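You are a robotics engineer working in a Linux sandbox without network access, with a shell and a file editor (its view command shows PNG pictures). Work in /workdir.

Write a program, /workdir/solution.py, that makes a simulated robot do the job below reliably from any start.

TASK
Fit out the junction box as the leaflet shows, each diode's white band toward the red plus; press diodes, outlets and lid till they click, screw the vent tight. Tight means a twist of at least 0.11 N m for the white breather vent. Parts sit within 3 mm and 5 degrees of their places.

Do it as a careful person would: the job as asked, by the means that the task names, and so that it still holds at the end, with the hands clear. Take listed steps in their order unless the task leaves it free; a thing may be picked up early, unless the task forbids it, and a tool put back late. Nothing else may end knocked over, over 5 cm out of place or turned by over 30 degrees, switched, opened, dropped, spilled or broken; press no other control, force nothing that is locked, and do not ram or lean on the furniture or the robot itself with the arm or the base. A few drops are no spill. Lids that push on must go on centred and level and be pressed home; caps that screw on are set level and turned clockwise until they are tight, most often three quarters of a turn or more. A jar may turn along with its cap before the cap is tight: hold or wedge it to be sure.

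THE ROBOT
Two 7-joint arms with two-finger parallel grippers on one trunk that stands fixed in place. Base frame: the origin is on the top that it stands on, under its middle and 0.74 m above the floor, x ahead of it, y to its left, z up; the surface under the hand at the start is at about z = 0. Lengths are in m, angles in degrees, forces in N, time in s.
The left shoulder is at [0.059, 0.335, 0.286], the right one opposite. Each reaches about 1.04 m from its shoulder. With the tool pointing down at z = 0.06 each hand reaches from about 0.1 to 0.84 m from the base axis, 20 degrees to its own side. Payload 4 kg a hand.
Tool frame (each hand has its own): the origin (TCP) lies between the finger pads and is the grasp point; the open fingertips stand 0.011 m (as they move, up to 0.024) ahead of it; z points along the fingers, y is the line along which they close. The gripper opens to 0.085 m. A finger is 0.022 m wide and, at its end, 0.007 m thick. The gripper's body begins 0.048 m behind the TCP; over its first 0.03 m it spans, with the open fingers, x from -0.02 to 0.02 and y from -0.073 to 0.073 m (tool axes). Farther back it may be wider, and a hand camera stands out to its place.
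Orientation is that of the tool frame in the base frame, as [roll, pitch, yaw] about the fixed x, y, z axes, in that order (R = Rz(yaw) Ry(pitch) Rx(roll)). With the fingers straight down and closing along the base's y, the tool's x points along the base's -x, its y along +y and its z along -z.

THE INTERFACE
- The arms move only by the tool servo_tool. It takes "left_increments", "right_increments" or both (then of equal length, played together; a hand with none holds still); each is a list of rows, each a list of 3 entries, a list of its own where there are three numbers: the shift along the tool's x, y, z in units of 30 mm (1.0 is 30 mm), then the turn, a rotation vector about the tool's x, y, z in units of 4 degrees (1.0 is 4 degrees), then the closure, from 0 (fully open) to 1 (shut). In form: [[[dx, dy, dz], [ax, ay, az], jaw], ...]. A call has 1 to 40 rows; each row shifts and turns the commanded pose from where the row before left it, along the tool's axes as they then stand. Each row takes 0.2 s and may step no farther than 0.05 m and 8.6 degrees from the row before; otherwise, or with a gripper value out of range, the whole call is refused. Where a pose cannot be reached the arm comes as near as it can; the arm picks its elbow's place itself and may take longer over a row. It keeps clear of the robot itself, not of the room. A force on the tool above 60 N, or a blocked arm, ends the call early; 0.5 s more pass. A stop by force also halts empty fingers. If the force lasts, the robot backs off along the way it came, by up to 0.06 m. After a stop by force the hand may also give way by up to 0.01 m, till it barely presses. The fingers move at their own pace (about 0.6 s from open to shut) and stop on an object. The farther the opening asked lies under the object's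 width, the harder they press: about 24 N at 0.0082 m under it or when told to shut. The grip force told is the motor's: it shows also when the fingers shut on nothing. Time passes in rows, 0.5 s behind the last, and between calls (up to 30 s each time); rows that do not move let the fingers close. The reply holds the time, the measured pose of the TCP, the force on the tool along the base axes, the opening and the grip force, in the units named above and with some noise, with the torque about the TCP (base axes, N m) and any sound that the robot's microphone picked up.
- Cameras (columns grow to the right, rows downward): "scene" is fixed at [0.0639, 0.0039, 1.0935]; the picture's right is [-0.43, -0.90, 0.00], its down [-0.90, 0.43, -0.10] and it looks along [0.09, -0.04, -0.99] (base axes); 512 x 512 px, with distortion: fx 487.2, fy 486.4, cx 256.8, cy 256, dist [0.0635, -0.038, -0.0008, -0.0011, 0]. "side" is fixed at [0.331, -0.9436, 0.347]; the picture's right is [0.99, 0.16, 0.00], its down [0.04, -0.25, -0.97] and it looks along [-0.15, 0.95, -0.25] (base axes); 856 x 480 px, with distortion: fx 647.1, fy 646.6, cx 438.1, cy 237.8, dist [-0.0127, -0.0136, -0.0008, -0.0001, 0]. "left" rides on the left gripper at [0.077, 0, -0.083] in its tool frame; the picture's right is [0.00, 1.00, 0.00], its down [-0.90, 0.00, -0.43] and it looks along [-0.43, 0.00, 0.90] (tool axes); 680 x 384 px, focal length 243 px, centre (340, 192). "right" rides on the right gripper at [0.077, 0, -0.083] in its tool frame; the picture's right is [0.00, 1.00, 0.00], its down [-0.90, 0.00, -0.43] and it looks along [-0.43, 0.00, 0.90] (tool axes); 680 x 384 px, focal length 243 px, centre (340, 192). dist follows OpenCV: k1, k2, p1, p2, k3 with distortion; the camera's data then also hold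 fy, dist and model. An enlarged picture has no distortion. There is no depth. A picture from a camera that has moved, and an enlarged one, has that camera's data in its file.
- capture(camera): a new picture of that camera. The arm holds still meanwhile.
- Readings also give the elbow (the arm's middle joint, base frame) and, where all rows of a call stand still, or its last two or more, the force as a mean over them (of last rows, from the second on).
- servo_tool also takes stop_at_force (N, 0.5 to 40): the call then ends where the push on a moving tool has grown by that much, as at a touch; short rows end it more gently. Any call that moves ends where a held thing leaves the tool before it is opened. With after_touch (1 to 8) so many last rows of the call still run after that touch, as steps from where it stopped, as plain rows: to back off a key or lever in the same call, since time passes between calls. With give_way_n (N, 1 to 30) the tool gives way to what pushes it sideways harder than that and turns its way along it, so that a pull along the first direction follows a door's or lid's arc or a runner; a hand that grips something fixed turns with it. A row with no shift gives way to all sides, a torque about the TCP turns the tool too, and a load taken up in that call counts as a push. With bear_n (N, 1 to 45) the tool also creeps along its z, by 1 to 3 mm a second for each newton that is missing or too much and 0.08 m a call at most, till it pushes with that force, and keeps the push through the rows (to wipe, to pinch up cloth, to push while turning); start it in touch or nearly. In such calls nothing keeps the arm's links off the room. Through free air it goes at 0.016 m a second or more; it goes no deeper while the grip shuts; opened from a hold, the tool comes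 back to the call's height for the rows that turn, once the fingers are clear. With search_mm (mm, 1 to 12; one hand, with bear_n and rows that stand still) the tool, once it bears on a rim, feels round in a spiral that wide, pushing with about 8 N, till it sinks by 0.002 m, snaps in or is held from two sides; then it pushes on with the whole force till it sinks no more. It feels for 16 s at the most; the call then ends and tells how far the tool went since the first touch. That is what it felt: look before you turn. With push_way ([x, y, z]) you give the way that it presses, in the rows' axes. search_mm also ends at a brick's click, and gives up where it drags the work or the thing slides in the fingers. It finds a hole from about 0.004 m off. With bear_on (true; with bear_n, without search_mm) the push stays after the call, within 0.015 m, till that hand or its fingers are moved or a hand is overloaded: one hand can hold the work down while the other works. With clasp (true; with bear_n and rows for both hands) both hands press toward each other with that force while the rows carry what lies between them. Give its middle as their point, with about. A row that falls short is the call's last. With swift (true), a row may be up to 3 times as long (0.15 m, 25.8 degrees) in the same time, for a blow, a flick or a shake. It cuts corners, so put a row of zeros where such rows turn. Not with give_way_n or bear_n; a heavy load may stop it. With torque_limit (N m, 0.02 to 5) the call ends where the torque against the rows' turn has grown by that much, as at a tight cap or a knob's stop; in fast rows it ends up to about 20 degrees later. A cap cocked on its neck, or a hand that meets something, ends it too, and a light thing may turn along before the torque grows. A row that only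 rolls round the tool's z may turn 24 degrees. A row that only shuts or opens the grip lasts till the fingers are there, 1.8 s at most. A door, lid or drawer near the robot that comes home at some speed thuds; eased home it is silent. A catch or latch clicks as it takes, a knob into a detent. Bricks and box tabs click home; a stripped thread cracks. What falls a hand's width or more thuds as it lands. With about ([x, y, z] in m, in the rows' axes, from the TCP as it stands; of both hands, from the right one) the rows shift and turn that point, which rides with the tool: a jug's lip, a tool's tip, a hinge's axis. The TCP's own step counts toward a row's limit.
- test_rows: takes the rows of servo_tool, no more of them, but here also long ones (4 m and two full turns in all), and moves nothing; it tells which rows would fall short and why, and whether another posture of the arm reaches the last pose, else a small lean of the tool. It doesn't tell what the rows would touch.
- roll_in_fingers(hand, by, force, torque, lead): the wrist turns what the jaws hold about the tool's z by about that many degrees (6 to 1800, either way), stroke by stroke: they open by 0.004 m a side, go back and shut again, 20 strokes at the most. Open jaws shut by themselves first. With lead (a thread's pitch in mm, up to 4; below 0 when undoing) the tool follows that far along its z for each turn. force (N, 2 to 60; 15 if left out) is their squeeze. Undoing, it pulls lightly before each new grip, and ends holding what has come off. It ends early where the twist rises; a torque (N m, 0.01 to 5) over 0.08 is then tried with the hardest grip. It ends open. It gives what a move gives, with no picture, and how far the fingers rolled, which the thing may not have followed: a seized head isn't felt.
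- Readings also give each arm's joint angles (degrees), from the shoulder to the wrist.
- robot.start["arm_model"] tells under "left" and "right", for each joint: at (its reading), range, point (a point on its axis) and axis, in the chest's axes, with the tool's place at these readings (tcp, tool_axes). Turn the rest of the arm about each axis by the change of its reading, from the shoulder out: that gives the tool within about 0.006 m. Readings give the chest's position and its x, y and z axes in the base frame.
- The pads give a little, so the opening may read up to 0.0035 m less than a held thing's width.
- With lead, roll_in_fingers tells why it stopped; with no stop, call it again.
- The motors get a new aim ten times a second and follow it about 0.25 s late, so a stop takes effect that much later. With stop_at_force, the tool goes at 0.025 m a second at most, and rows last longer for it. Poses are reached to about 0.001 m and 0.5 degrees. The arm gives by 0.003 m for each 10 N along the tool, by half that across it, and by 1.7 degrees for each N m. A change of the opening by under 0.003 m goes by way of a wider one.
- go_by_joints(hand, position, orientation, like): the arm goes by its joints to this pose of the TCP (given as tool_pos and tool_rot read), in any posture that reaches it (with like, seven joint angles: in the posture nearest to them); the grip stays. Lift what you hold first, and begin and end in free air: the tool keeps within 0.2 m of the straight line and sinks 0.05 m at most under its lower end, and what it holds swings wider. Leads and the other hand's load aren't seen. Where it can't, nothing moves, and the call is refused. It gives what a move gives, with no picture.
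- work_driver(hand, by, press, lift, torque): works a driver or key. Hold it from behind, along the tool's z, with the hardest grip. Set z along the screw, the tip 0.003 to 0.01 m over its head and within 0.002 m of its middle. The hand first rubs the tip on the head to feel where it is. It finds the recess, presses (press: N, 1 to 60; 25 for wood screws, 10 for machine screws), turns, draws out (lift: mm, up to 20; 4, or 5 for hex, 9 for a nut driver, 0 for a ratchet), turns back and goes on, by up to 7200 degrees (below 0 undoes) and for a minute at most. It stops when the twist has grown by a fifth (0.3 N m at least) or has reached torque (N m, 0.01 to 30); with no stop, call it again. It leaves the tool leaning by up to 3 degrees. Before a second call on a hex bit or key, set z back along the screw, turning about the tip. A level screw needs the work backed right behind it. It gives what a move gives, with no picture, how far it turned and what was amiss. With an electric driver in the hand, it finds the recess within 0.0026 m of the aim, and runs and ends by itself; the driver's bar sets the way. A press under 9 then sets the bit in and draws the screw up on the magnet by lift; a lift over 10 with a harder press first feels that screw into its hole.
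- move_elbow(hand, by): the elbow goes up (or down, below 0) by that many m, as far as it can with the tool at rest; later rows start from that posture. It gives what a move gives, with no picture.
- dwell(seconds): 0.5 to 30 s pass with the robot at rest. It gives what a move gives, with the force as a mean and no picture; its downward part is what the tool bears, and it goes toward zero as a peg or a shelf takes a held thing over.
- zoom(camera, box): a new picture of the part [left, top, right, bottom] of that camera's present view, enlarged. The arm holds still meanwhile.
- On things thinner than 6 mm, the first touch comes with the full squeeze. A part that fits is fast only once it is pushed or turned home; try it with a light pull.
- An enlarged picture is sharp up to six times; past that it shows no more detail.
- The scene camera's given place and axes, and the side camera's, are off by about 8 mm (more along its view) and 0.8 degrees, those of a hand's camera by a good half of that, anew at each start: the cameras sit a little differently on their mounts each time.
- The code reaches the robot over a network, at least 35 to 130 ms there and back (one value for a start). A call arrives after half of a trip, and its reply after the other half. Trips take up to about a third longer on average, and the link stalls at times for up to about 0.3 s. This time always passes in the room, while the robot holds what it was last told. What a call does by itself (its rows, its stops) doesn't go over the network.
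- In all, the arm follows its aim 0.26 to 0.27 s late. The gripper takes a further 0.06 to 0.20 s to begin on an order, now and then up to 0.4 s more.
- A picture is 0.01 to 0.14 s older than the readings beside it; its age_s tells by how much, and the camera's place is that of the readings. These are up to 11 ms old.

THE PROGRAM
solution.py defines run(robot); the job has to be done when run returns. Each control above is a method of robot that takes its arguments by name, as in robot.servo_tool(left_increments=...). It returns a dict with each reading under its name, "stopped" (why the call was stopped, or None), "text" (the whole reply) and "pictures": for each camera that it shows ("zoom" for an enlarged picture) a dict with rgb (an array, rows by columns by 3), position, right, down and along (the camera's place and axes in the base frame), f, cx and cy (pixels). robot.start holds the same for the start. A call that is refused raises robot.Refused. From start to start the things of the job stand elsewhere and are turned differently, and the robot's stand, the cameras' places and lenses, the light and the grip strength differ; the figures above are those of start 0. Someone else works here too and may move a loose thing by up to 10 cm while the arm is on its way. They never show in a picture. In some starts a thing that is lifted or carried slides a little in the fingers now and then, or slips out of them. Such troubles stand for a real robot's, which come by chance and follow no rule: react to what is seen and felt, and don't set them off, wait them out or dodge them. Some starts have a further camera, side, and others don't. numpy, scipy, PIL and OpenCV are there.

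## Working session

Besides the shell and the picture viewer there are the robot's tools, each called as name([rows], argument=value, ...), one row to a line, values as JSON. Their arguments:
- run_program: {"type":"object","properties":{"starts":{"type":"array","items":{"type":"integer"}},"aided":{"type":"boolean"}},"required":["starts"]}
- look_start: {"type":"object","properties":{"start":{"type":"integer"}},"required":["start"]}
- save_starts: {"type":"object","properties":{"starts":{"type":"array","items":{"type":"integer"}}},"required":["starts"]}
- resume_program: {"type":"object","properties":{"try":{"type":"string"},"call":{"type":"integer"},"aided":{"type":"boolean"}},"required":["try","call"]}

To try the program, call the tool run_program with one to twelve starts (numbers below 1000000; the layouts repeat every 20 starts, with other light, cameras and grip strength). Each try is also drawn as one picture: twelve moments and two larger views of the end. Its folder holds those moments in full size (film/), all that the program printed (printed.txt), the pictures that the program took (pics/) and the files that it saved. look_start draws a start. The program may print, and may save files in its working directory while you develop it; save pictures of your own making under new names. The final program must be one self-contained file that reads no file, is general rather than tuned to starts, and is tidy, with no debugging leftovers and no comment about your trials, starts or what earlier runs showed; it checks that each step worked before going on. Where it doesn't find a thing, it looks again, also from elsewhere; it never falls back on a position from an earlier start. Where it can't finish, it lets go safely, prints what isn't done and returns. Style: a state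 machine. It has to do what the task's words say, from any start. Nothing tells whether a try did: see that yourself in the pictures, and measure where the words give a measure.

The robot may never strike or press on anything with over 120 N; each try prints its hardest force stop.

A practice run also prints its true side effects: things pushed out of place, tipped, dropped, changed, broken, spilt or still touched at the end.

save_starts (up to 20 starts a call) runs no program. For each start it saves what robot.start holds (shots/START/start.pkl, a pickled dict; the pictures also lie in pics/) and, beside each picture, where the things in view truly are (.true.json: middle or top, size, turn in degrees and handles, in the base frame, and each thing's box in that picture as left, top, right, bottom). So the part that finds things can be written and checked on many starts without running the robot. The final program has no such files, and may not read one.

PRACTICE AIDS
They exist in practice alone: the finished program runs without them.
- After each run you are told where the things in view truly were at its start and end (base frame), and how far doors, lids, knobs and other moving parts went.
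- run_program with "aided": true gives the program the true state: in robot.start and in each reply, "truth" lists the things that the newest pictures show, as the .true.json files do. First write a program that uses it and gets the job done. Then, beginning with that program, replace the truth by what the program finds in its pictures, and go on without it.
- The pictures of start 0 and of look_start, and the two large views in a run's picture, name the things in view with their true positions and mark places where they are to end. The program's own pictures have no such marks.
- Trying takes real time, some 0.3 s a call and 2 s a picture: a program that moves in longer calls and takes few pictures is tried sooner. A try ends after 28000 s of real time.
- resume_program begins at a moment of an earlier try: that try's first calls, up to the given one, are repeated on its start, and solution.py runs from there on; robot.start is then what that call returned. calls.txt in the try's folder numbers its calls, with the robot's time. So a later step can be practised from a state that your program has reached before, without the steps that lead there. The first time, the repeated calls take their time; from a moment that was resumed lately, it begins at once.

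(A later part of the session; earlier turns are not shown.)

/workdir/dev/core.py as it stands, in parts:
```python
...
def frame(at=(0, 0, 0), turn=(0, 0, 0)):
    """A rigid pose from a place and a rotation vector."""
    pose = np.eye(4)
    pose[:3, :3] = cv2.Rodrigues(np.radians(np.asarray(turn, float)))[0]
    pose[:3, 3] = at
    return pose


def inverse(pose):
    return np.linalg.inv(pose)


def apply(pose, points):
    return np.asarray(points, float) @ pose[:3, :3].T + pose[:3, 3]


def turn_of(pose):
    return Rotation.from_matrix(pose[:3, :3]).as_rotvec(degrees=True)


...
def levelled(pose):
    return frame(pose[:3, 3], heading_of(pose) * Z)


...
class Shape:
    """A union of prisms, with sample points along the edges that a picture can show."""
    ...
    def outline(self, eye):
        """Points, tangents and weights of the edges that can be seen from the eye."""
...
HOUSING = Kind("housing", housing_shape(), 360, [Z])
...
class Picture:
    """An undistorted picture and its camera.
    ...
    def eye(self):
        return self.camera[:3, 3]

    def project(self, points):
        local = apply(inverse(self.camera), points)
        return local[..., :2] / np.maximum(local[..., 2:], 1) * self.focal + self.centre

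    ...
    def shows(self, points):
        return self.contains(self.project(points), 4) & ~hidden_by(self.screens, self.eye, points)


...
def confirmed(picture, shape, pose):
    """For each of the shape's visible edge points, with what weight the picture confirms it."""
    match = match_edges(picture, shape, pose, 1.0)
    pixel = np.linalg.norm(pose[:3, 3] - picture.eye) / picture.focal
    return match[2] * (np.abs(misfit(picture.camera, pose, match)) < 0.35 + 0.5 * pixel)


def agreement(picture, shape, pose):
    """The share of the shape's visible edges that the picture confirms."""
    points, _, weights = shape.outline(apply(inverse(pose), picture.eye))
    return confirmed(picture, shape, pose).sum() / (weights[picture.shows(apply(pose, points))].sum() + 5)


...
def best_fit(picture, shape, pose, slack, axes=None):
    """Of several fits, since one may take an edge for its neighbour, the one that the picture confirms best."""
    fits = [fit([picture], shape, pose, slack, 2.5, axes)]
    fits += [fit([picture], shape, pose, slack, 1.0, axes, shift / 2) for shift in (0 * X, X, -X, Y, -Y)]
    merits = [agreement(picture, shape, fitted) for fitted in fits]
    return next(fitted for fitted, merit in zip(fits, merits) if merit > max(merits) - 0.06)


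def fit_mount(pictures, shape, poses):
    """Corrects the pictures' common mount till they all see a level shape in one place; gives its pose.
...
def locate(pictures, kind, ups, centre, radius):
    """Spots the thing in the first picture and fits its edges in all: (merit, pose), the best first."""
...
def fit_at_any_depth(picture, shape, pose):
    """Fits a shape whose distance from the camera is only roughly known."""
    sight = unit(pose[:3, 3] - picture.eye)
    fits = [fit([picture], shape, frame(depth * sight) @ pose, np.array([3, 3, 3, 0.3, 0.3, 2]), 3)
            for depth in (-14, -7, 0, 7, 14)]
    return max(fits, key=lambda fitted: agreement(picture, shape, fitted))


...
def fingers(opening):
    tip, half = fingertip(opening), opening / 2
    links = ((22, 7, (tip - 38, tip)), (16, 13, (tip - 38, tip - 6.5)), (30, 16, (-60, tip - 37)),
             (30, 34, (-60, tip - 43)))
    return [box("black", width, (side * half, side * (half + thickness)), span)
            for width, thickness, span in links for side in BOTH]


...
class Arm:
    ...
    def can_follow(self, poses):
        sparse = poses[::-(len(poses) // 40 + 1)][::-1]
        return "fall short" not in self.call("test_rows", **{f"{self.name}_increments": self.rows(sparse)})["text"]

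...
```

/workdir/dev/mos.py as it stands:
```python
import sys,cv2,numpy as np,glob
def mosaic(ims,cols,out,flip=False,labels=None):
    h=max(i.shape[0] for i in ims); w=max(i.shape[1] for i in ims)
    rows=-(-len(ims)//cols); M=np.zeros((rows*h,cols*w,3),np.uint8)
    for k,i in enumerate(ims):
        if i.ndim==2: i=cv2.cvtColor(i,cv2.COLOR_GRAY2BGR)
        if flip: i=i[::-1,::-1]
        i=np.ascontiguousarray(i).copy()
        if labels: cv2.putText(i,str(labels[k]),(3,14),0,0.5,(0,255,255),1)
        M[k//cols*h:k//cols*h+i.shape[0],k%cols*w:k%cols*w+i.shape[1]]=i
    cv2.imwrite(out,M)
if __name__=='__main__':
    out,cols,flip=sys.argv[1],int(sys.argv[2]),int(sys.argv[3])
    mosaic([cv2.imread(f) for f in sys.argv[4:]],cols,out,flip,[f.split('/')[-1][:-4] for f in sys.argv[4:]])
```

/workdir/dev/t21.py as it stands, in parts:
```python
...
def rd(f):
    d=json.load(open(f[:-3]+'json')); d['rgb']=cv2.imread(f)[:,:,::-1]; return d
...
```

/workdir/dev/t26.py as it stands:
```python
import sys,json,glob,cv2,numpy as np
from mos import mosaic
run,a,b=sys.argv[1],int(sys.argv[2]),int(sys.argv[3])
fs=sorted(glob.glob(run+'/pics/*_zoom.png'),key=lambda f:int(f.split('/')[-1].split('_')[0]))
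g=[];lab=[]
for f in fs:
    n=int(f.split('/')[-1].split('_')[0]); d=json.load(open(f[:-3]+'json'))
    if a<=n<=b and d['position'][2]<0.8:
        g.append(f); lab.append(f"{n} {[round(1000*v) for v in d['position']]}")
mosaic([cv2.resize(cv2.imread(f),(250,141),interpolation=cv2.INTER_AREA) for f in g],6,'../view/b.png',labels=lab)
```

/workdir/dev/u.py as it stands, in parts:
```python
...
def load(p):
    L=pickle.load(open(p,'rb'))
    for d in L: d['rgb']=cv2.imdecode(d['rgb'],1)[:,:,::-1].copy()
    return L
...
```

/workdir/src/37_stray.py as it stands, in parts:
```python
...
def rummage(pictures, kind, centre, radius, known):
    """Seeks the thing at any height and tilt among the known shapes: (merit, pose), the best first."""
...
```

View /workdir/view/b.png

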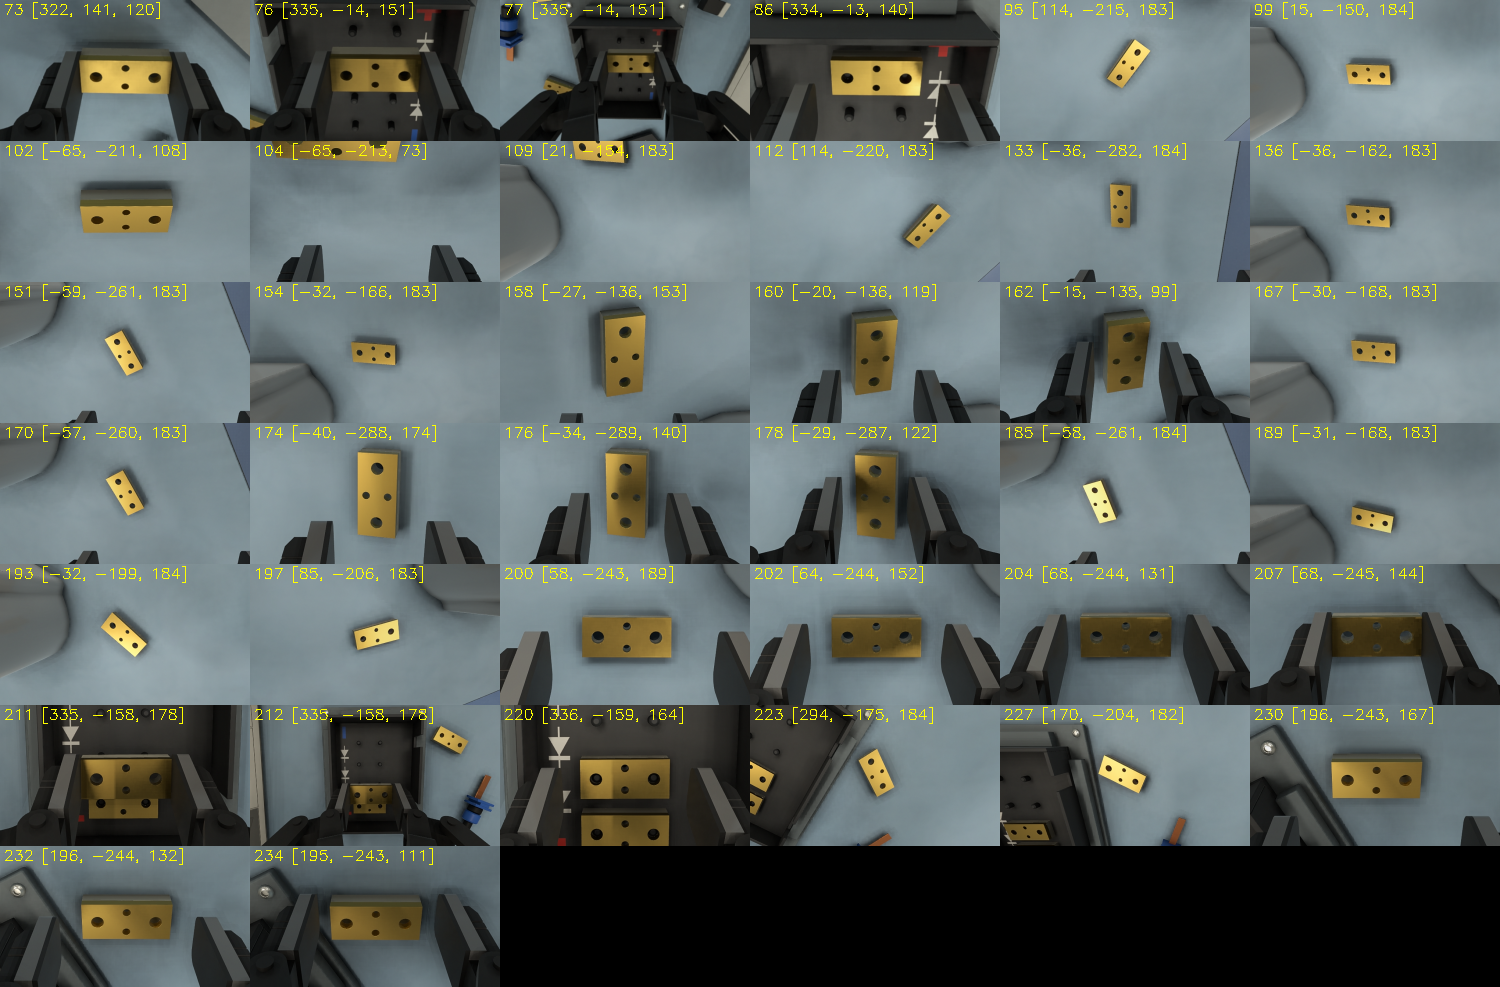

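```bash
cd /workdir/dev; cat t21.py | head -30; cat ../src/60_grip.py; sed -n 1,146p ../src/20_parts.py
```

```text
import json,glob,sys,cv2,numpy as np,itertools,re
import core as C,u
def rd(f):
    d=json.load(open(f[:-3]+'json')); d['rgb']=cv2.imread(f)[:,:,::-1]; return d
class Fake:
    def __init__(s,run):
        s.start={'pictures':{'scene':rd(run+'/pics/000_scene.png')}}; s.t=iter(sorted(glob.glob(run+'/pics/*_zoom.png')))
    def zoom(s,**k): return {'pictures':{'zoom':rd(next(s.t))}}
def bal(pictures, shape, pose):
    balance = 0.0
    for picture, prism in itertools.product(pictures, shape.solids):
        if prism.colour in C.HUES:
            points = C.apply(pose, [(prism.corners + prism.corners.mean(axis=0)) / 2])
            tints = C.shades(C.sample(picture.rgb, picture.project(points)))[picture.shows(points)]
            balance += C.HUES[prism.colour] * tints[:, 1].sum() / len(prism.corners)
    return balance
if __name__=='__main__':
  C.has_hue=lambda *a:True
  for run in sorted(glob.glob('../runs/035*')):
    p=C.overview(Fake(run),np.eye(4))
    for k in (C.RED_OUTLET,C.BLUE_OUTLET):
        s=C.ranked(itertools.chain(*[C.locate([p],k,[C.Z],c,C.DISTRICT_RADIUS) for c in C.DISTRICTS]))
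        print(run[-2:],k.name,[(round(float(m),2),round(float(bal([p],k.shape,q)),1)) for m,q in s if m>.25])
# ---------------------------------------------------------------- ways to hold a part

RISES = (0, 2, 4, 6, 8, 10, 13, 16)      # by how much the fingertips may stay higher than they could go
SLIDES = np.arange(-15, 16, 2.5)         # and how far beside the middle of a span
GAPS = {6: 0, 3: 3, 1.5: 25}             # what each gap between the open fingers and the part costs


@dataclass
class Grip:
    """A way to hold a part, and what for."""
    pose: np.ndarray         # the tool in the part's frame
    width: float
    opening: float
    cost: float
    next_up: object = None   # the part's axis that points up when it is set down; None if it goes to its seat


def grip_pose(kind, span, ups, floor, lean, flip, rise, slide):
    """The tool astride the span, its fingertips floor over the part's bottom whichever of the ups points up."""
    pose = np.eye(4)
    pose[:3, :3] = np.column_stack([np.cross(ups[0], flip * span.axis), flip * span.axis, -ups[0]])
    tip = span.centre + slide * pose[:3, 0]
    pose = pose @ frame(turn=lean * Y)
    tip += 7 * pose[:3, 2]
    for up in ups:
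        tip += up * max(0.0, (kind.shape.corners @ up).min() + floor + 11 * abs(pose[:3, 0] @ up) - tip @ up)
    pose[:3, 3] = tip + rise * ups[0] - fingertip(span.width) * pose[:3, 2]
    return pose


def uses(kind, span, up):
    """Yields what a span serves for while that axis is up: the next axis up, the hand's lean, its flip, a cost."""
    for flip in BOTH:
        for lean in (0, 12, -12, 24, -24, 34, -34, 46, -46):
            if up[2] > 0 and span.fits_in and abs(lean) < 40:
                yield None, lean, flip, abs(lean)
            yield up, lean, flip, 50 + abs(lean) / 2
        for lean in (-40, 50):
            next_up = np.round(np.cross(flip * span.axis, up) * np.sign(lean), 6)
            if next_up[2] > up[2] and any(np.allclose(next_up, steady) for steady in kind.ups):
                yield unit(next_up + np.tan(np.radians(kind.tilt)) * up), lean * (1 - kind.tilt / 90), flip, 0


def grips(kind, up, rises=RISES, slides=SLIDES):
    """All ways to take a part that lies with that axis up, the best first."""
    ways = []
    for span in kind.spans:
        if abs(span.axis @ up) > 0.01:
            continue
        for (next_up, lean, flip, cost), rise, slide in itertools.product(uses(kind, span, up), rises, slides):
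            if next_up is not up and (rise > 5 or abs(slide) > 10):
                continue         # so scant a hold serves only to move the part
            if kind is VENT and next_up is None and (lean or slide):
                continue         # the vent is screwed in about the tool's own axis
            ups = [up] if next_up is None or next_up is up else [up, next_up]
            pose = grip_pose(kind, span, ups, kind.shelf if next_up is None else 2.2, lean, flip, rise, slide)
            cost += rise * min(rise, 6) + 0.4 * slide ** 2
            ways += [Grip(pose, span.width, min(WIDEST, span.width + 2 * gap), cost + extra, next_up)
                     for gap, extra in GAPS.items()]
    return sorted(ways, key=lambda grip: grip.cost)


@lru_cache(maxsize=None)
def hand_points(opening):
    hand = Shape(fingers(opening) + HAND_BODY, 4.0)
    return np.vstack([hand.points, hand.corners])


@lru_cache(maxsize=None)
def tip_corners(opening):
    corners = np.vstack([link.corners for link in fingers(opening)])
    return corners[corners[:, 2] > fingertip(opening) - 10]


def scantness(kind, grip):
    """What it costs that the pads meet the part near their edges; too much if the hand meets it elsewhere."""
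    across, along = np.mgrid[-10:11, 1:24].reshape(2, -1)
    margins, overlaps = np.minimum(along, 11 - np.abs(across)), []
    for side in BOTH:
        pad = np.c_[across, np.full(len(along), side * (grip.width / 2 - 0.2)), fingertip(grip.width) - along]
        overlaps.append(margins[kind.shape.distance(apply(grip.pose, pad)) < 0].max(initial=0))
    if not min(overlaps) or kind.shape.distance(apply(grip.pose, hand_points(grip.width + 3))).min() < 0.9:
        return np.inf
    return 12 * max(0, 4 - min(overlaps)) ** 2


def squeeze(room):
    """What it costs to work with so little room."""
    return 10 * max(0.0, 3.5 - room) ** 2
# ---------------------------------------------------------------- the parts

BOTH = (1, -1)
FLOOR, RIM = 10.0, 36.0      # the housing's floor and rim over the bench
ROW, PITCH = 6.0, 26.0       # the row of terminals in the housing


def about(middle, length):
    return middle - length / 2, middle + length / 2


def print_on(height):
    return height, height + 0.02


def housing_shape():
    """The housing in its nest: x points away from the notches, y toward the red plus."""
    ink, wall, front = print_on(FLOOR + 0.3), (6, RIM), (-50, -47)
    prisms = [box("red", about(37, 14.4), about(52, 4.4), ink),
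              box("red", about(37, 4.4), about(52, 14.4), ink),
              box("blue", about(37, 4.4), about(-52, 14.4), ink),
              box("nest", 132, 168, (0, 5.6), 0.5),
              box("black", 100, 132, (6, FLOOR), 0.5),
              box("black", (47, 50), 132, wall, 0.5),
              box("black", front, 132, (6, 16), 0.5)]
    prisms += [box("black", front, y, wall, 0.5) for y in ((-66, -45.4), (-32.6, 30.6), (47.4, 66))]
    for y in (PITCH, 0, -PITCH):
        prisms += [box("white", about(37, 1.15), about(y, 20.4), ink),
                   box("white", about(37, 10.4), (y + 3.8, y + 6.15), ink),
                   Prism("white", [(31.65, y - 5.25), (42.35, y - 5.25), (37, y + 4.2)], ink)]
    for side in BOTH:
        prisms += [box("black", 100, (side * 63, side * 66), wall, 0.5),
                   box("nest", (side * 50.6, side * 58.6), 106, (5, 16), 0.5),
                   box("nest", 80, (side * 66.6, side * 74.6), (5, 16), 0.5)]
        prisms += [rod("black", (ROW + side * 13, k * PITCH), 5, (9, 16.5), fillet=1)
                   for k in (-1.5, -0.5, 0.5, 1.5)]
    return Shape(prisms, 1.5)


def block_shape():
    prisms = [box("cream", 39.9, 17.9, print_on(-0.02)), box("ivory", 40, 18, (0, 6)), box("brass", 40, 18, (6, 10))]
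    for side in BOTH:
        prisms += [rod("hole", (side * 13, 0), 5.5, print_on(10)),
                   rod("hole", (0, side * 5), 3.4, print_on(10))]
    return Shape(prisms)


def diode_shape():
    """The white band is at +y."""
    return Shape([box("black", 14, (-11.5, 6.3), (7, 19), 0.8), box("white", 14, (6.3, 11.5), (7, 19), 0.8)]
                 + [rod("steel", (0, side * 8), 3, (0, 7), fillet=0.6) for side in BOTH], 0.7)


def outlet_shape(colour, web, tip):
    """The origin is under the groove that takes the wall; the copper strip points along x."""
    axis = (0, 10)
    return Shape([box(colour, (1.8, 4.9), 22, (0, 20), 0.2), box(colour, (-4.9, -1.8), 22, (0, 20), 0.2),
                  box(colour, 9, web, (0, 20)), box("copper", (4.9, 38), 7.8, (4.2, 5.4)),
                  rod("black", axis, 15.3, (-13.4, -4.9), 0, 1), rod(colour, axis, 17.8, (-27.2, -13.4), 0, 1.5),
                  rod("black", axis, tip, (-40, -27.2), 0, 1.5)])


def lid_shape():
    prisms = [box("black", 100, 132, (6, 9.5), 0.8), box("black", 93, 125, (0, 6)),
              rod("black", (0, 0), 23.4, (9, 21.5), fillet=0.3), rod("hole", (0, 0), 11, print_on(21.5))]
    prisms += [box("black", about(8 * k, 3.4), (side * 13.4, side * 50), (9, 22), 0.6)
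               for k in range(-2, 3) for side in BOTH]
    return Shape(prisms, 2.0)


def vent_shape():
    return Shape([rod("white", (0, 0), 21.7, (7, 18.8), fillet=0.8), rod("steel", (0, 0), 10, (0, 7), fillet=0.8),
                  rod("grey", (0, 0), 12, print_on(18.8))])


@dataclass
class Span:
    """A line through a part along which the fingers can close on it."""
    centre: tuple
    axis: np.ndarray
    width: float
    fits_in: bool = False    # whether the fingers have room at the part's seat


@dataclass(eq=False)
class Kind:
    """A sort of thing. Its origin is at its bottom when it is upright."""
    name: str
    shape: Shape
    period: float            # the turn about z after which it is the same again
    ups: list                # which of its axes may point up when it lies on the bench
    spans: list = field(default_factory=list)
    shelf: float = 0.0       # to fit it, the fingertips stay this far over its bottom
    entry: float = 0.0       # how far over its seat it stops when it misses the way in
    inside: float = 0.0      # how far over its seat it stops at most when it has found the way in
    clicks: bool = False
    halt: float = 0.0        # how far over its seat the fingers have to let it go
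    tilt: float = 0.0        # from what tilt it settles by itself when it is turned over

    def __post_init__(self):
        low, high = self.shape.corners.min(axis=0), self.shape.corners.max(axis=0)
        self.middle, self.top = (low + high) / 2, high[2]
        self.bounds = np.array(list(itertools.product(*zip(low, high), [1]))).T
        self.symmetries = np.array([frame(turn=heading * Z) for heading in np.arange(0, 360, self.period)])
        self.radius = np.linalg.norm(self.shape.corners - self.middle, axis=1).max()

    def twins(self, pose):
        """The poses in which it is the same as in this one."""
        return pose @ self.symmetries

    def apart(self, pose, other):
        """How far its corners are in one pose from those in the other."""
        return np.linalg.norm((self.twins(pose) - other) @ self.bounds, axis=1).mean(axis=1).min()

    def resting(self, up):
        """Its pose on the bench, with that axis up and its middle over the origin."""
        pose = upturned(up)
        return frame((*-apply(pose, self.middle)[:2], -(self.shape.corners @ up).min())) @ pose


def outlet(colour, web, tip):
    nut = (-20.3, 0, 10)
    spans = [Span((0, 0, 19), Y, 22, True), Span(nut, Y, 17.8), Span(nut, Z, 17.8), Span((-1, 0, 6), X, 78)]
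    return Kind(f"{colour} outlet", outlet_shape(colour, web, tip), 360, [Z, Y, -Y, -Z], spans,
                shelf=12, entry=20, inside=14, clicks=True, halt=9, tilt=26)


HOUSING = Kind("housing", housing_shape(), 360, [Z])
BLOCK = Kind("terminal block", block_shape(), 180, [Z, Y, X, -Z],
             [Span((0, 0, 5), X, 40, True), Span((0, 0, 5), Y, 18), Span((0, 0, 5), Z, 10)],
             shelf=2, entry=6.5, inside=3)
DIODE = Kind("diode", diode_shape(), 360, [Z, X, -X, Y, -Y, -Z],
             [Span((0, 0, 13), X, 14, True), Span((0, 0, 13), Y, 23), Span((0, 0, 9.5), Z, 19)],
             shelf=9, entry=7, inside=4, clicks=True)
RED_OUTLET, BLUE_OUTLET = outlet("red", 16, 13.3), outlet("blue", 12, 10)
LID = Kind("lid", lid_shape(), 180, [Z], [Span((0, 0, 18.5), X, 23.4, True)],
           shelf=11.5, entry=6, inside=3, clicks=True)
VENT = Kind("vent", vent_shape(), 15, [Z, X, -Z],
            [Span((0, 0, 13), frame(turn=a * Z)[:3, 0], 21.7, True) for a in range(0, 180, 30)],
            shelf=9, entry=7, inside=6.2)

# The leaflet's steps in their order: each part and its seat in the housing.
STEPS = ([(BLOCK, (ROW, k * PITCH, FLOOR)) for k in (1.5, 0.5, -0.5, -1.5)]
         + [(DIODE, (ROW, k * PITCH, FLOOR + 3)) for k in (1, 0, -1)]
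         + [(RED_OUTLET, (-48.5, 39, 16)), (BLUE_OUTLET, (-48.5, -39, 16)),
            (LID, (0, 0, RIM - 6)), (VENT, (0, 0, 45.7))])
```

```bash
cd /workdir/dev; cat > t27.py <<'E'
import json,glob,cv2,numpy as np,core as C
from t21 import rd
from mos import mosaic
np.set_printoptions(precision=2,suppress=True)
run='../runs/040_start136'
F={int(f.split('/')[-1].split('_')[0]):f for f in glob.glob(run+'/pics/*_zoom.png')}
hand=[n for n in sorted(F) if json.load(open(F[n][:-3]+'json'))['position'][2]<0.8]
mount=np.eye(4); rough=np.array([328,-130,0.])
P=[C.Picture(rd(F[n]),mount) for n in hand[:4]]
poses=[C.fit_at_any_depth(p,C.HOUSING.shape,C.levelled(C.locate([p],C.HOUSING,[C.Z],rough,45)[0][1])) for p in P]
H=C.fit_mount(P,C.HOUSING.shape,poses); print(H[:3,3],mount[:3,3],C.turn_of(mount))
d0=rd(run+'/pics/000_left.png'); 
lens=C.frame((77,0,-83)); lens[:3,:3]=np.array([[0,1,0],[-.9026,0,-.4305],[-.4305,0,.9026]]).T
K=C.BLOCK; ims=[]
def draw(p,pose):
    im=np.ascontiguousarray(p.rgb[:,:,::-1].astype(np.uint8)); pts=K.shape.outline(C.apply(C.inverse(pose),p.eye))[0]; w=C.apply(pose,pts); w=w[p.shows(w)]
    for q,c in zip(p.project(w),C.confirmed(p,K.shape,pose)): cv2.circle(im,tuple(int(round(v)) for v in q),1,(0,int(255*min(1,c*1.0)),int(255*(1-min(1,c)))),-1)
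    return im
for views,fol in (((151,154),(158,160,162)),((167,170),(174,176,178)),((185,189),()),((193,197),(200,202,204))):
    V=[C.Picture(rd(F[n]),mount) for n in views]
    m,pose=C.locate(V,K,[C.Z],np.array([15,-212,5.]),30)[0]; print(m,pose[:3,3],C.turn_of(pose))
    for n in fol:
        p=C.Picture(rd(F[n]),mount); tool=p.given@C.inverse(lens)
        p.screens=[(C.Shape(C.fingers(30 if n<200 else 52),50),tool)]
        pose=C.best_fit(p,K.shape,pose,C.ON_BENCH); print('  ',n,C.agreement(p,K.shape,pose),pose[:3,3],C.turn_of(pose),'tool',tool[:3,3],tool[:3,2]); ims.append(draw(p,pose))
mosaic([cv2.resize(i,(500,282)) for i in ims[:6]],3,'../view/b.png')
E
OMP_NUM_THREADS=1 python3 t27.py
```

```text
[ 327.98 -129.21    0.  ] [-4.75  4.08 -2.57] [-0.36 -0.2  -0.17]
0.6217571216588565 [   2.76 -227.96    0.  ] [ 0.09 -0.2  86.12]
   158 0.9218149352292349 [   2.85 -228.43   -0.03] [ 0.14 -0.24 86.01] tool [ -16.15 -224.4    82.74] [ 0.23 -0.15 -0.96]
   160 0.9196385007479074 [   2.81 -228.47   -0.03] [ 0.18 -0.01 85.94] tool [  -6.73 -225.69   50.12] [ 0.23 -0.16 -0.96]
   162 0.781552771371399 [   3.05 -228.3    -0.05] [ 0.19  0.05 85.9 ] tool [  -2.41 -224.65   31.42] [ 0.23 -0.17 -0.96]
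0.6318949344263483 [   3.15 -228.07    0.01] [-0.94 -1.23 86.17]
   174 0.7585535853081667 [   3.09 -228.27   -0.05] [-2.45 -2.28 85.06] tool [ -14.29 -225.18   83.97] [ 0.22 -0.16 -0.96]
   176 0.8774360213382563 [   2.57 -228.21   -0.06] [-0.94 -0.54 85.93] tool [  -6.84 -225.48   50.32] [ 0.22 -0.15 -0.96]
   178 0.8173405212240759 [   2.53 -228.43   -0.09] [-0.42 -0.02 85.97] tool [  -1.91 -225.75   30.87] [ 0.22 -0.17 -0.96]
0.32937636349929145 [  30.61 -234.45    0.08] [-0.4  -0.28 75.58]
0.742869869589952 [  28.25 -233.89    0.43] [ 0.58  0.27 75.62]
   200 0.9856733524355301 [  27.62 -234.36    0.35] [ 2.85  1.88 75.14] tool [  22.25 -233.38   81.74] [ 0.39 -0.1  -0.92]
   202 0.9753581661891119 [  27.49 -233.81    0.27] [ 4.72  3.37 75.28] tool [  23.3  -231.79   46.96] [ 0.34 -0.08 -0.94]
   204 0.8804870235202648 [  27.04 -233.89    0.21] [ 6.63  4.83 75.21] tool [  24.02 -232.81   27.64] [ 0.31 -0.09 -0.95]
```

View /workdir/view/b.png

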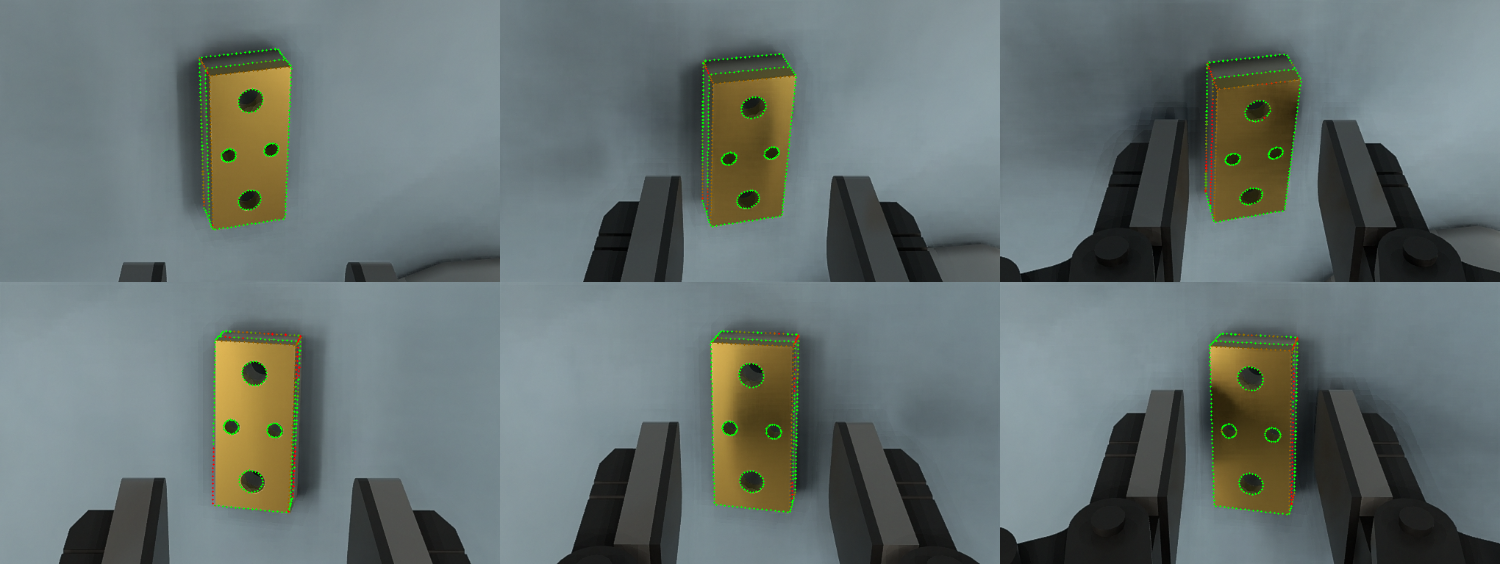

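```bash
cd /workdir/dev; cat ../src/37_stray.py; cat >> t27.py <<'E'
for views,pl in (((133,136),(3,-228,5)),((151,154),(3,-228,5)),((167,170),(3,-228,5)),((185,189),(3,-228,5)),((193,197),(28,-234,5))):
    V=[C.Picture(rd(F[n]),mount) for n in views]; pl=np.array(pl,float)
    m,pose=C.locate(V,K,K.ups,pl,30)[0]; print(views,'locate',round(m,2),pose[:3,3],pose[:3,2],[round(C.agreement(v,K.shape,pose),2) for v in V])
    for m,pose in C.rummage(V,K,pl,30,[(C.HOUSING.shape,H)])[:3]: print('    rum',round(m,2),pose[:3,3],pose[:3,2],[round(C.agreement(v,K.shape,pose),2) for v in V])
E
OMP_NUM_THREADS=1 python3 t27.py | tail -22
```

```text
# ---------------------------------------------------------------- finding a thing that lies anyhow

SLOPES, SHADES = (0.55, 0.85), (1.6, 0.8, 0.0)    # the less a face looks up, the darker it may be
SLANTS = 12                  # how many directions of edges are told apart
SAMPLES = 60                 # how many points of its edges, and of its surface, stand for a view of a thing
ANYHOW = np.array([4, 4, 4, 12, 12, 12])


def sphere(count):
    """Evenly spread directions."""
    height, angle = 1 - (2 * np.arange(count) + 1) / count, np.arange(count) * np.pi * (3 - 5 ** 0.5)
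    return np.c_[np.sqrt(1 - height ** 2) * np.cos(angle), np.sqrt(1 - height ** 2) * np.sin(angle), height]


def spread(weights):
    """Indices that share the weights out evenly."""
    return np.searchsorted(np.cumsum(weights), (np.arange(SAMPLES) + 0.5) / SAMPLES * weights.sum())


def slant_of(vectors):
    return np.round(np.arctan2(vectors[..., 1], vectors[..., 0]) / np.pi * SLANTS).astype(int) % SLANTS


class Looks:
    """What a kind of thing shows of its edges and its surface, seen from each of many directions."""

    def __init__(self, kind):
        self.kind, shape = kind, kind.shape
        self.cell = kind.radius ** 0.5 / 2.4
        ends = shape.corners.min(axis=0) - 1, shape.corners.max(axis=0) + 1
        points = np.random.default_rng(0).uniform(*ends, (10, 4000, 3))
        points = np.vstack([some[np.abs(shape.distance(some) - 0.3) < 0.25] for some in points])[:600]
        prisms = [min(shape.prisms, key=lambda prism: prism.distance(point)) for point in points]
        self.skin, self.normals, colours = map(np.array, zip(*[
            (point, prism.normal_at(point), prism.colour.replace("ivory", "cream"))
            for point, prism in zip(points, prisms) if prism.colour not in ("steel", "hole")]))
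        self.colours, self.layers, counts = np.unique(colours, return_inverse=True, return_counts=True)
        self.weights = counts[self.layers] ** -0.5
        self.directions = sphere(400)
        self.edges, self.tangents, self.spots, sizes = map(np.array, zip(*map(self._aspect, self.directions)))
        self.usual_size = sizes.mean(axis=0)
        self.sizes = np.sqrt(sizes / self.usual_size)

    def facing(self, eye):
        """How much each point of the surface counts as seen from the eye."""
        squareness = np.maximum(0, dot(self.normals, unit(eye - self.skin)))
        return self.weights * squareness * ~self.kind.shape.hides(eye, self.skin)

    def _aspect(self, direction):
        eye = self.kind.middle + 250 * direction
        (points, tangents, weights), facing = self.kind.shape.outline(eye), self.facing(eye)
        return points[spread(weights)], tangents[spread(weights)], spread(facing), (weights.sum(), facing.sum())

    def attitudes(self):
        """Poses with the thing's middle at the origin, turned every way."""
        step = 115 * self.cell / self.kind.radius
        ups = [up for up in [*self.kind.ups, *sphere(round(41000 / step ** 2))] if up[2] > 0.6 or self.kind is not LID]
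        spins = np.array([frame(turn=heading * Z) for heading in np.arange(0, 360, step)])
        return np.concatenate([spins @ upturned(up) @ frame(-self.kind.middle) for up in ups])


looks_of = lru_cache(maxsize=None)(Looks)


class Evidence:
    """What the edges and colours in one picture, beyond those of its known screens, say for a thing."""

    def __init__(self, picture, looks, centre, radius):
        self.picture, self.looks = picture, looks
        self.fine = max(3, round(looks.cell * picture.focal / np.linalg.norm(picture.eye - centre)))
        self.half = round(radius / looks.cell)
        self.patch = Patch(picture, centre, self.half * looks.cell, looks.cell / self.fine)
        self.matches, self.news = self._colours()
        self.known = self._known_edges()
        edges = self._edges()
        edges[self.known] *= 0.45
        edges = ndimage.maximum_filter(edges, (1, self.fine + 1, self.fine + 1))
        merits = [cv2.blur(100 * layer * self.clear, (self.fine,) * 2)[::self.fine, ::self.fine].round()
                  for layer in itertools.chain((edges - 0.4) / 0.6, *(self.matches + self.news - 1))]
        self.merits = np.array(merits, np.int8)

    def flat(self, points):
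        """Where points show in the patch, as columns and rows of its coarse cells."""
        eye, centre = self.picture.eye, self.patch.centre
        places = eye + (points - eye) * (centre[2] - eye[2]) / (points[..., 2:] - eye[2])
        return (places - centre)[..., :2] / self.looks.cell + self.half

    def _cells(self, points):
        cells = np.clip(np.round(self.fine * self.flat(points)).astype(int), 0, 2 * self.patch.half)
        return cells[..., 1], cells[..., 0]

    def _slants(self, points, tangents):
        return slant_of(self.flat(points + tangents) - self.flat(points))

    def _colours(self):
        """Maps of where the thing's colours fit, in each shade, and of where they do so unexpectedly."""
        patch, eye = self.patch, self.picture.eye
        rays = patch.points[::2, ::2] - eye
        nearest, expected = np.full(rays.shape[:2], np.inf), np.full(rays.shape[:2], "bench", "U8")
        for shape, pose in self.picture.screens:
            for prism in shape.prisms:
                entry = prism.entry(apply(inverse(pose), eye), rays @ pose[:3, :3])
                expected[entry < nearest] = prism.colour
                nearest = np.minimum(entry, nearest)
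        doubled = np.ix_(*[np.arange(len(patch.seen)) // 2] * 2)
        self.clear = patch.seen & (nearest[doubled] > 0.7)
        usual = np.max([np.maximum(patch.maps[colour], 0.6 * patch.match(colour, SHADES[0]))
                        * ndimage.binary_dilation(expected == colour)[doubled]
                        for colour in np.unique(expected) if colour in COLOURS], axis=0)
        matches = np.array([[patch.match(colour, shade) for colour in self.looks.colours] for shade in SHADES])
        size = round(4 * self.looks.kind.radius / patch.cell)
        widespread = 2 * ndimage.uniform_filter(matches * (1 - usual), (1, 1, size, size))
        return matches, matches * (1 - np.clip(widespread, usual, 1))

    def _edges(self):
        """For each slant, a map of the picture's edges."""
        patch = self.patch
        tones = sample(self.picture.tones, self.picture.project(patch.points))
        pixel = np.linalg.norm(self.picture.eye - patch.centre) / self.picture.focal
        down, across = np.gradient(cv2.GaussianBlur(tones, (0, 0), 0.7), float(patch.cell / pixel / 2.5), axis=(0, 1))
        slope = np.sqrt(dot(down, down) + dot(across, across))
        twice = np.arctan2(-2 * dot(down, across), dot(down, down) - dot(across, across))
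        slants = np.arange(SLANTS, dtype=np.float32)[:, None, None] * 2 * np.pi / SLANTS
        crest = slope > 0.75 * ndimage.maximum_filter(slope, 3)
        return np.clip((slope - 0.25) / 0.6, 0, 1) * crest * np.clip(2.4 * np.cos(twice - slants) - 1.1, 0, 1)

    def _known_edges(self):
        marks = np.zeros((SLANTS, *self.patch.seen.shape), bool)
        for shape, pose in self.picture.screens:
            points, tangents, _ = shape.outline(apply(inverse(pose), self.picture.eye))
            points, tangents = apply(pose, points), tangents @ pose[:3, :3].T
            seen = self.picture.shows(points + 2 * unit(self.picture.eye - points))
            marks[(self._slants(points, tangents)[seen], *self._cells(points[seen]))] = True
        size = 2 * round(1 / self.patch.cell) + 1
        return ndimage.maximum_filter(marks, (3, size, size), mode="wrap")

    def votes(self, attitudes, places):
        """Yields for each attitude how much speaks for the thing's middle being at each of the places."""
        looks, middle = self.looks, self.patch.centre
        turns, origins = attitudes[:, :3, :3].transpose(0, 2, 1), attitudes[:, None, :3, 3] + middle
        aspects = np.argmax(turns @ (self.picture.eye - middle) @ looks.directions.T, axis=1)
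        edges, spots = looks.edges[aspects] @ turns + origins, looks.spots[aspects]
        shade = np.digitize((looks.normals[spots] @ turns)[..., 2], SLOPES)
        layers = np.stack([self._slants(edges, looks.tangents[aspects] @ turns),
                           SLANTS + shade * len(looks.colours) + looks.layers[spots]], axis=1)
        shifts = np.round(self.flat(places)).astype(int) - self.half
        first, size = shifts.min(axis=0), np.ptp(shifts, axis=0) + 1
        picks = (shifts - first) @ (1, size[0])
        cells = self.flat(np.stack([edges, looks.skin[spots] @ turns + origins], axis=1))
        cells = np.clip(np.round(cells).astype(int) + first, 0, 2 * self.half + 1 - size)
        windows = np.lib.stride_tricks.sliding_window_view(self.merits, size[::-1], axis=(1, 2))
        for layer, cell, weights in zip(layers, cells, (looks.sizes[aspects] / SAMPLES / 100).astype(np.float32)):
            sums = windows[layer, cell[..., 1], cell[..., 0]].sum(axis=1, dtype=np.int16)
            yield (weights @ sums.reshape(2, -1))[picks]

    def tally(self, pose):
        """Of the edges and of the surface at this pose: how much is in view, is confirmed, and is so unexpectedly."""
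        looks, picture = self.looks, self.picture
        eye = apply(inverse(pose), picture.eye)
        points, tangents, weights = looks.kind.shape.outline(eye)
        seen = picture.shows(apply(pose, points))
        points, tangents = apply(pose, points[seen]), tangents[seen] @ pose[:3, :3].T
        found = confirmed(picture, looks.kind.shape, pose)
        known = self.known[(self._slants(points, tangents), *self._cells(points))]
        skin = apply(pose, looks.skin)
        facing = looks.facing(eye) * picture.shows(skin)
        spots = (np.digitize(looks.normals @ pose[2, :3], SLOPES), looks.layers, *self._cells(skin))
        return np.array([[weights[seen].sum(), facing.sum()], [found.sum(), facing @ self.matches[spots]],
                         [found[~known].sum(), facing @ self.news[spots]]]) / looks.usual_size


def best_guesses(views, looks, radius, count):
    """The distinct poses within radius of the views' centre that they speak for most."""
    attitudes, kind = looks.attitudes(), looks.kind
    level = square(views[0].patch.centre * (1, 1, 0), round(radius / looks.cell), looks.cell).reshape(-1, 3)
    places = np.concatenate([level + height * Z for height in np.arange(6, 68, 1.8 * looks.cell)])
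    peaks, heights = [], places[:, 2].copy()
    for batch in np.array_split(attitudes, len(attitudes) // 300 + 1):
        depths = -((batch[:, 2, :3] @ kind.shape.corners.T).min(axis=1) + batch[:, 2, 3])
        for attitude, depth, *votes in zip(batch, depths, *[view.votes(batch, places) for view in views]):
            total = sum(votes) * (heights > depth - looks.cell)
            peaks.append((total.max(), frame(places[total.argmax()]) @ attitude))
    guesses = []
    for _, pose in ranked(peaks):
        if not any(kind.apart(pose, other) < 2.2 * looks.cell for other in guesses):
            guesses.append(pose)
        if len(guesses) == count:
            break
    return guesses


def plausibility(views, pose, known):
    """How well a pose explains the views.

    It counts less where the thing would float or lie within the known shapes, and away from
    those, where other things may look like it."""
    looks = views[0].looks
    seen, found, unexpected = np.mean([view.tally(pose) for view in views], axis=0).sum(axis=1)
    edges = apply(pose, looks.kind.shape.points)
    away = distance_to(known, edges).min()
    borne = np.interp(min(edges[:, 2].min(), away), (1, 5), (1, 0.8))
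    sunk = np.mean(distance_to(known, apply(pose, looks.skin)) < -1)
    return ((found + unexpected) / 2 - 0.35 * seen) * borne * (1 - sunk) - np.interp(away, (5, 15), (0, 0.2))


def rummage(pictures, kind, centre, radius, known):
    """Seeks the thing at any height and tilt among the known shapes: (merit, pose), the best first."""
    looks, sightings = looks_of(kind), []
    tiles = int(radius / looks.cell / 24) + 1
    reach = radius / tiles
    for middle in square(np.array([centre[0], centre[1], 25.0]), (tiles - 1) / 2, 2 * reach).reshape(-1, 3):
        views = [Evidence(picture, looks, middle, 1.2 * (reach + kind.radius) + 25) for picture in pictures]
        for pose in best_guesses(views, looks, reach, 20 // tiles):
            for span in (1.5 * looks.cell, 1.5):
                pose = fit(pictures, kind.shape, pose, ANYHOW, span)
            fitted = any(shape is kind.shape and kind.apart(pose, seat) < 5 for shape, seat in known)
            if has_hue(pictures, kind.shape, pose) and not fitted:
                sightings.append((plausibility(views, pose, known), pose))
    return ranked(sightings)
   202 0.9753581661891119 [  27.49 -233.81    0.27] [ 4.72  3.37 75.28] tool [  23.3  -231.79   46.96] [ 0.34 -0.08 -0.94]
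   204 0.8804870235202648 [  27.04 -233.89    0.21] [ 6.63  4.83 75.21] tool [  24.02 -232.81   27.64] [ 0.31 -0.09 -0.95]
(133, 136) locate 0.64 [   3.   -228.3    -0.06] [-0.02  0.    1.  ] [np.float64(0.76), np.float64(0.66)]
    rum 0.83 [   3.77 -228.37   -0.03] [-0.12  0.01  0.99] [np.float64(0.86), np.float64(0.72)]
    rum 0.83 [   3.77 -228.36   -0.02] [-0.12  0.01  0.99] [np.float64(0.86), np.float64(0.72)]
    rum 0.83 [   3.76 -228.37   -0.03] [-0.12  0.01  0.99] [np.float64(0.87), np.float64(0.71)]
(151, 154) locate 0.59 [   4.04 -228.02    0.08] [-0.05  0.    1.  ] [np.float64(0.61), np.float64(0.72)]
    rum 0.85 [   5.   -227.29    1.3 ] [-0.24 -0.07  0.97] [np.float64(0.82), np.float64(0.83)]
    rum 0.85 [   5.   -227.29    1.31] [-0.24 -0.08  0.97] [np.float64(0.82), np.float64(0.83)]
    rum 0.85 [   4.99 -227.28    1.25] [-0.23 -0.07  0.97] [np.float64(0.82), np.float64(0.85)]
(167, 170) locate 0.63 [   3.13 -228.07    0.01] [-0.02 -0.    1.  ] [np.float64(0.76), np.float64(0.67)]
    rum 0.83 [   5.18 -227.88    0.94] [-0.25 -0.02  0.97] [np.float64(0.85), np.float64(0.76)]
    rum 0.83 [   5.19 -227.9     0.93] [-0.25 -0.02  0.97] [np.float64(0.84), np.float64(0.76)]
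    rum 0.83 [   5.18 -227.87    0.97] [-0.25 -0.02  0.97] [np.float64(0.85), np.float64(0.77)]
(185, 189) locate 0.66 [  28.49 -233.89    0.03] [ 0. -0.  1.] [np.float64(0.75), np.float64(0.75)]
    rum 0.83 [  28.48 -233.89    0.04] [ 0.01 -0.    1.  ] [np.float64(0.75), np.float64(0.76)]
    rum 0.83 [  28.46 -233.88    0.03] [ 0.01 -0.    1.  ] [np.float64(0.75), np.float64(0.76)]
    rum 0.83 [  28.46 -233.88    0.04] [ 0.01 -0.    1.  ] [np.float64(0.75), np.float64(0.75)]
(193, 197) locate 0.73 [  28.25 -233.89    0.43] [ 0.01 -0.    1.  ] [np.float64(0.83), np.float64(0.83)]
    rum 0.9 [  28.17 -233.84    0.63] [ 0.02 -0.01  1.  ] [np.float64(0.83), np.float64(0.83)]
    rum 0.9 [  28.17 -233.84    0.63] [ 0.02 -0.01  1.  ] [np.float64(0.83), np.float64(0.83)]
    rum 0.9 [  28.17 -233.83    0.64] [ 0.02 -0.01  1.  ] [np.float64(0.83), np.float64(0.83)]
```

```bash
cd /workdir/dev; python3 t26.py ../runs/040_start132 345 400; cp ../view/b.png ../view/c.png; python3 t26.py ../runs/040_start136 532 585; python3 - <<'E'
import cv2,numpy as np
a,b=cv2.imread('../view/c.png'),cv2.imread('../view/b.png'); cv2.imwrite('../view/b.png',np.vstack([a,b]))
E
for s in 132 136; do tail -125 ../runs/040_start$s/calls.txt | head -60 | awk '{printf "%s:%s(%s) ", $1,$4,$2}' | sed 's/servo_tool/S/g; s/test_rows/t/g; s/zoom/Z/g'; echo; done
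```

```text
316:S(498.8) 317:S(500.5) 318:S(501.9) 319:S(503.3) 320:S(504.3) 321:S(507.6) 322:S(510.2) 323:S(511.6) 324:S(513.2) 325:Z(513.3) 326:t(516.4) 327:S(522.6) 328:move_elbow(524.1) 329:t(524.2) 330:S(531.0) 331:Z(531.1) 332:t(531.2) 333:S(533.2) 334:Z(533.3) 335:t(535.2) 336:S(539.2) 337:Z(539.3) 338:S(542.0) 339:Z(542.0) 340:S(544.1) 341:Z(544.1) 342:S(546.0) 343:S(547.5) 344:Z(547.5) 345:t(548.0) 346:S(555.2) 347:Z(555.3) 348:Z(555.8) 349:S(557.2) 350:S(558.2) 351:S(559.2) 352:S(560.2) 353:S(562.0) 354:S(563.8) 355:S(568.8) 356:S(571.0) 357:S(572.6) 358:S(574.0) 359:S(575.4) 360:S(576.4) 361:S(579.6) 362:S(582.2) 363:S(583.6) 364:S(585.2) 365:Z(585.3) 366:t(587.9) 367:S(595.1) 368:move_elbow(596.5) 369:t(596.6) 370:S(600.6) 371:Z(600.6) 372:t(600.8) 373:S(604.0) 374:Z(604.0) 375:t(605.0) 
494:S(788.5) 495:S(789.4) 496:S(790.9) 497:S(792.7) 498:S(794.0) 499:S(795.4) 500:S(796.8) 501:S(797.7) 502:S(801.5) 503:S(804.0) 504:S(805.4) 505:S(806.9) 506:Z(807.0) 507:t(809.5) 508:S(815.4) 509:move_elbow(816.3) 510:t(816.4) 511:S(824.9) 512:S(826.5) 513:Z(826.5) 514:t(826.6) 515:S(828.5) 516:Z(828.6) 517:t(830.1) 518:S(834.2) 519:Z(834.3) 520:S(837.0) 521:Z(837.1) 522:S(839.0) 523:Z(839.2) 524:S(841.0) 525:S(842.3) 526:Z(842.5) 527:t(842.9) 528:S(851.0) 529:Z(851.1) 530:Z(851.5) 531:S(852.8) 532:S(853.7) 533:S(854.7) 534:S(857.7) 535:S(859.4) 536:S(861.0) 537:S(862.4) 538:S(863.7) 539:S(864.7) 540:S(867.9) 541:S(870.5) 542:S(871.8) 543:S(873.4) 544:Z(873.5) 545:t(875.6) 546:S(884.3) 547:move_elbow(887.0) 548:t(887.0) 549:S(890.6) 550:Z(890.6) 551:t(890.7) 552:S(894.0) 553:Z(894.1) 
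```

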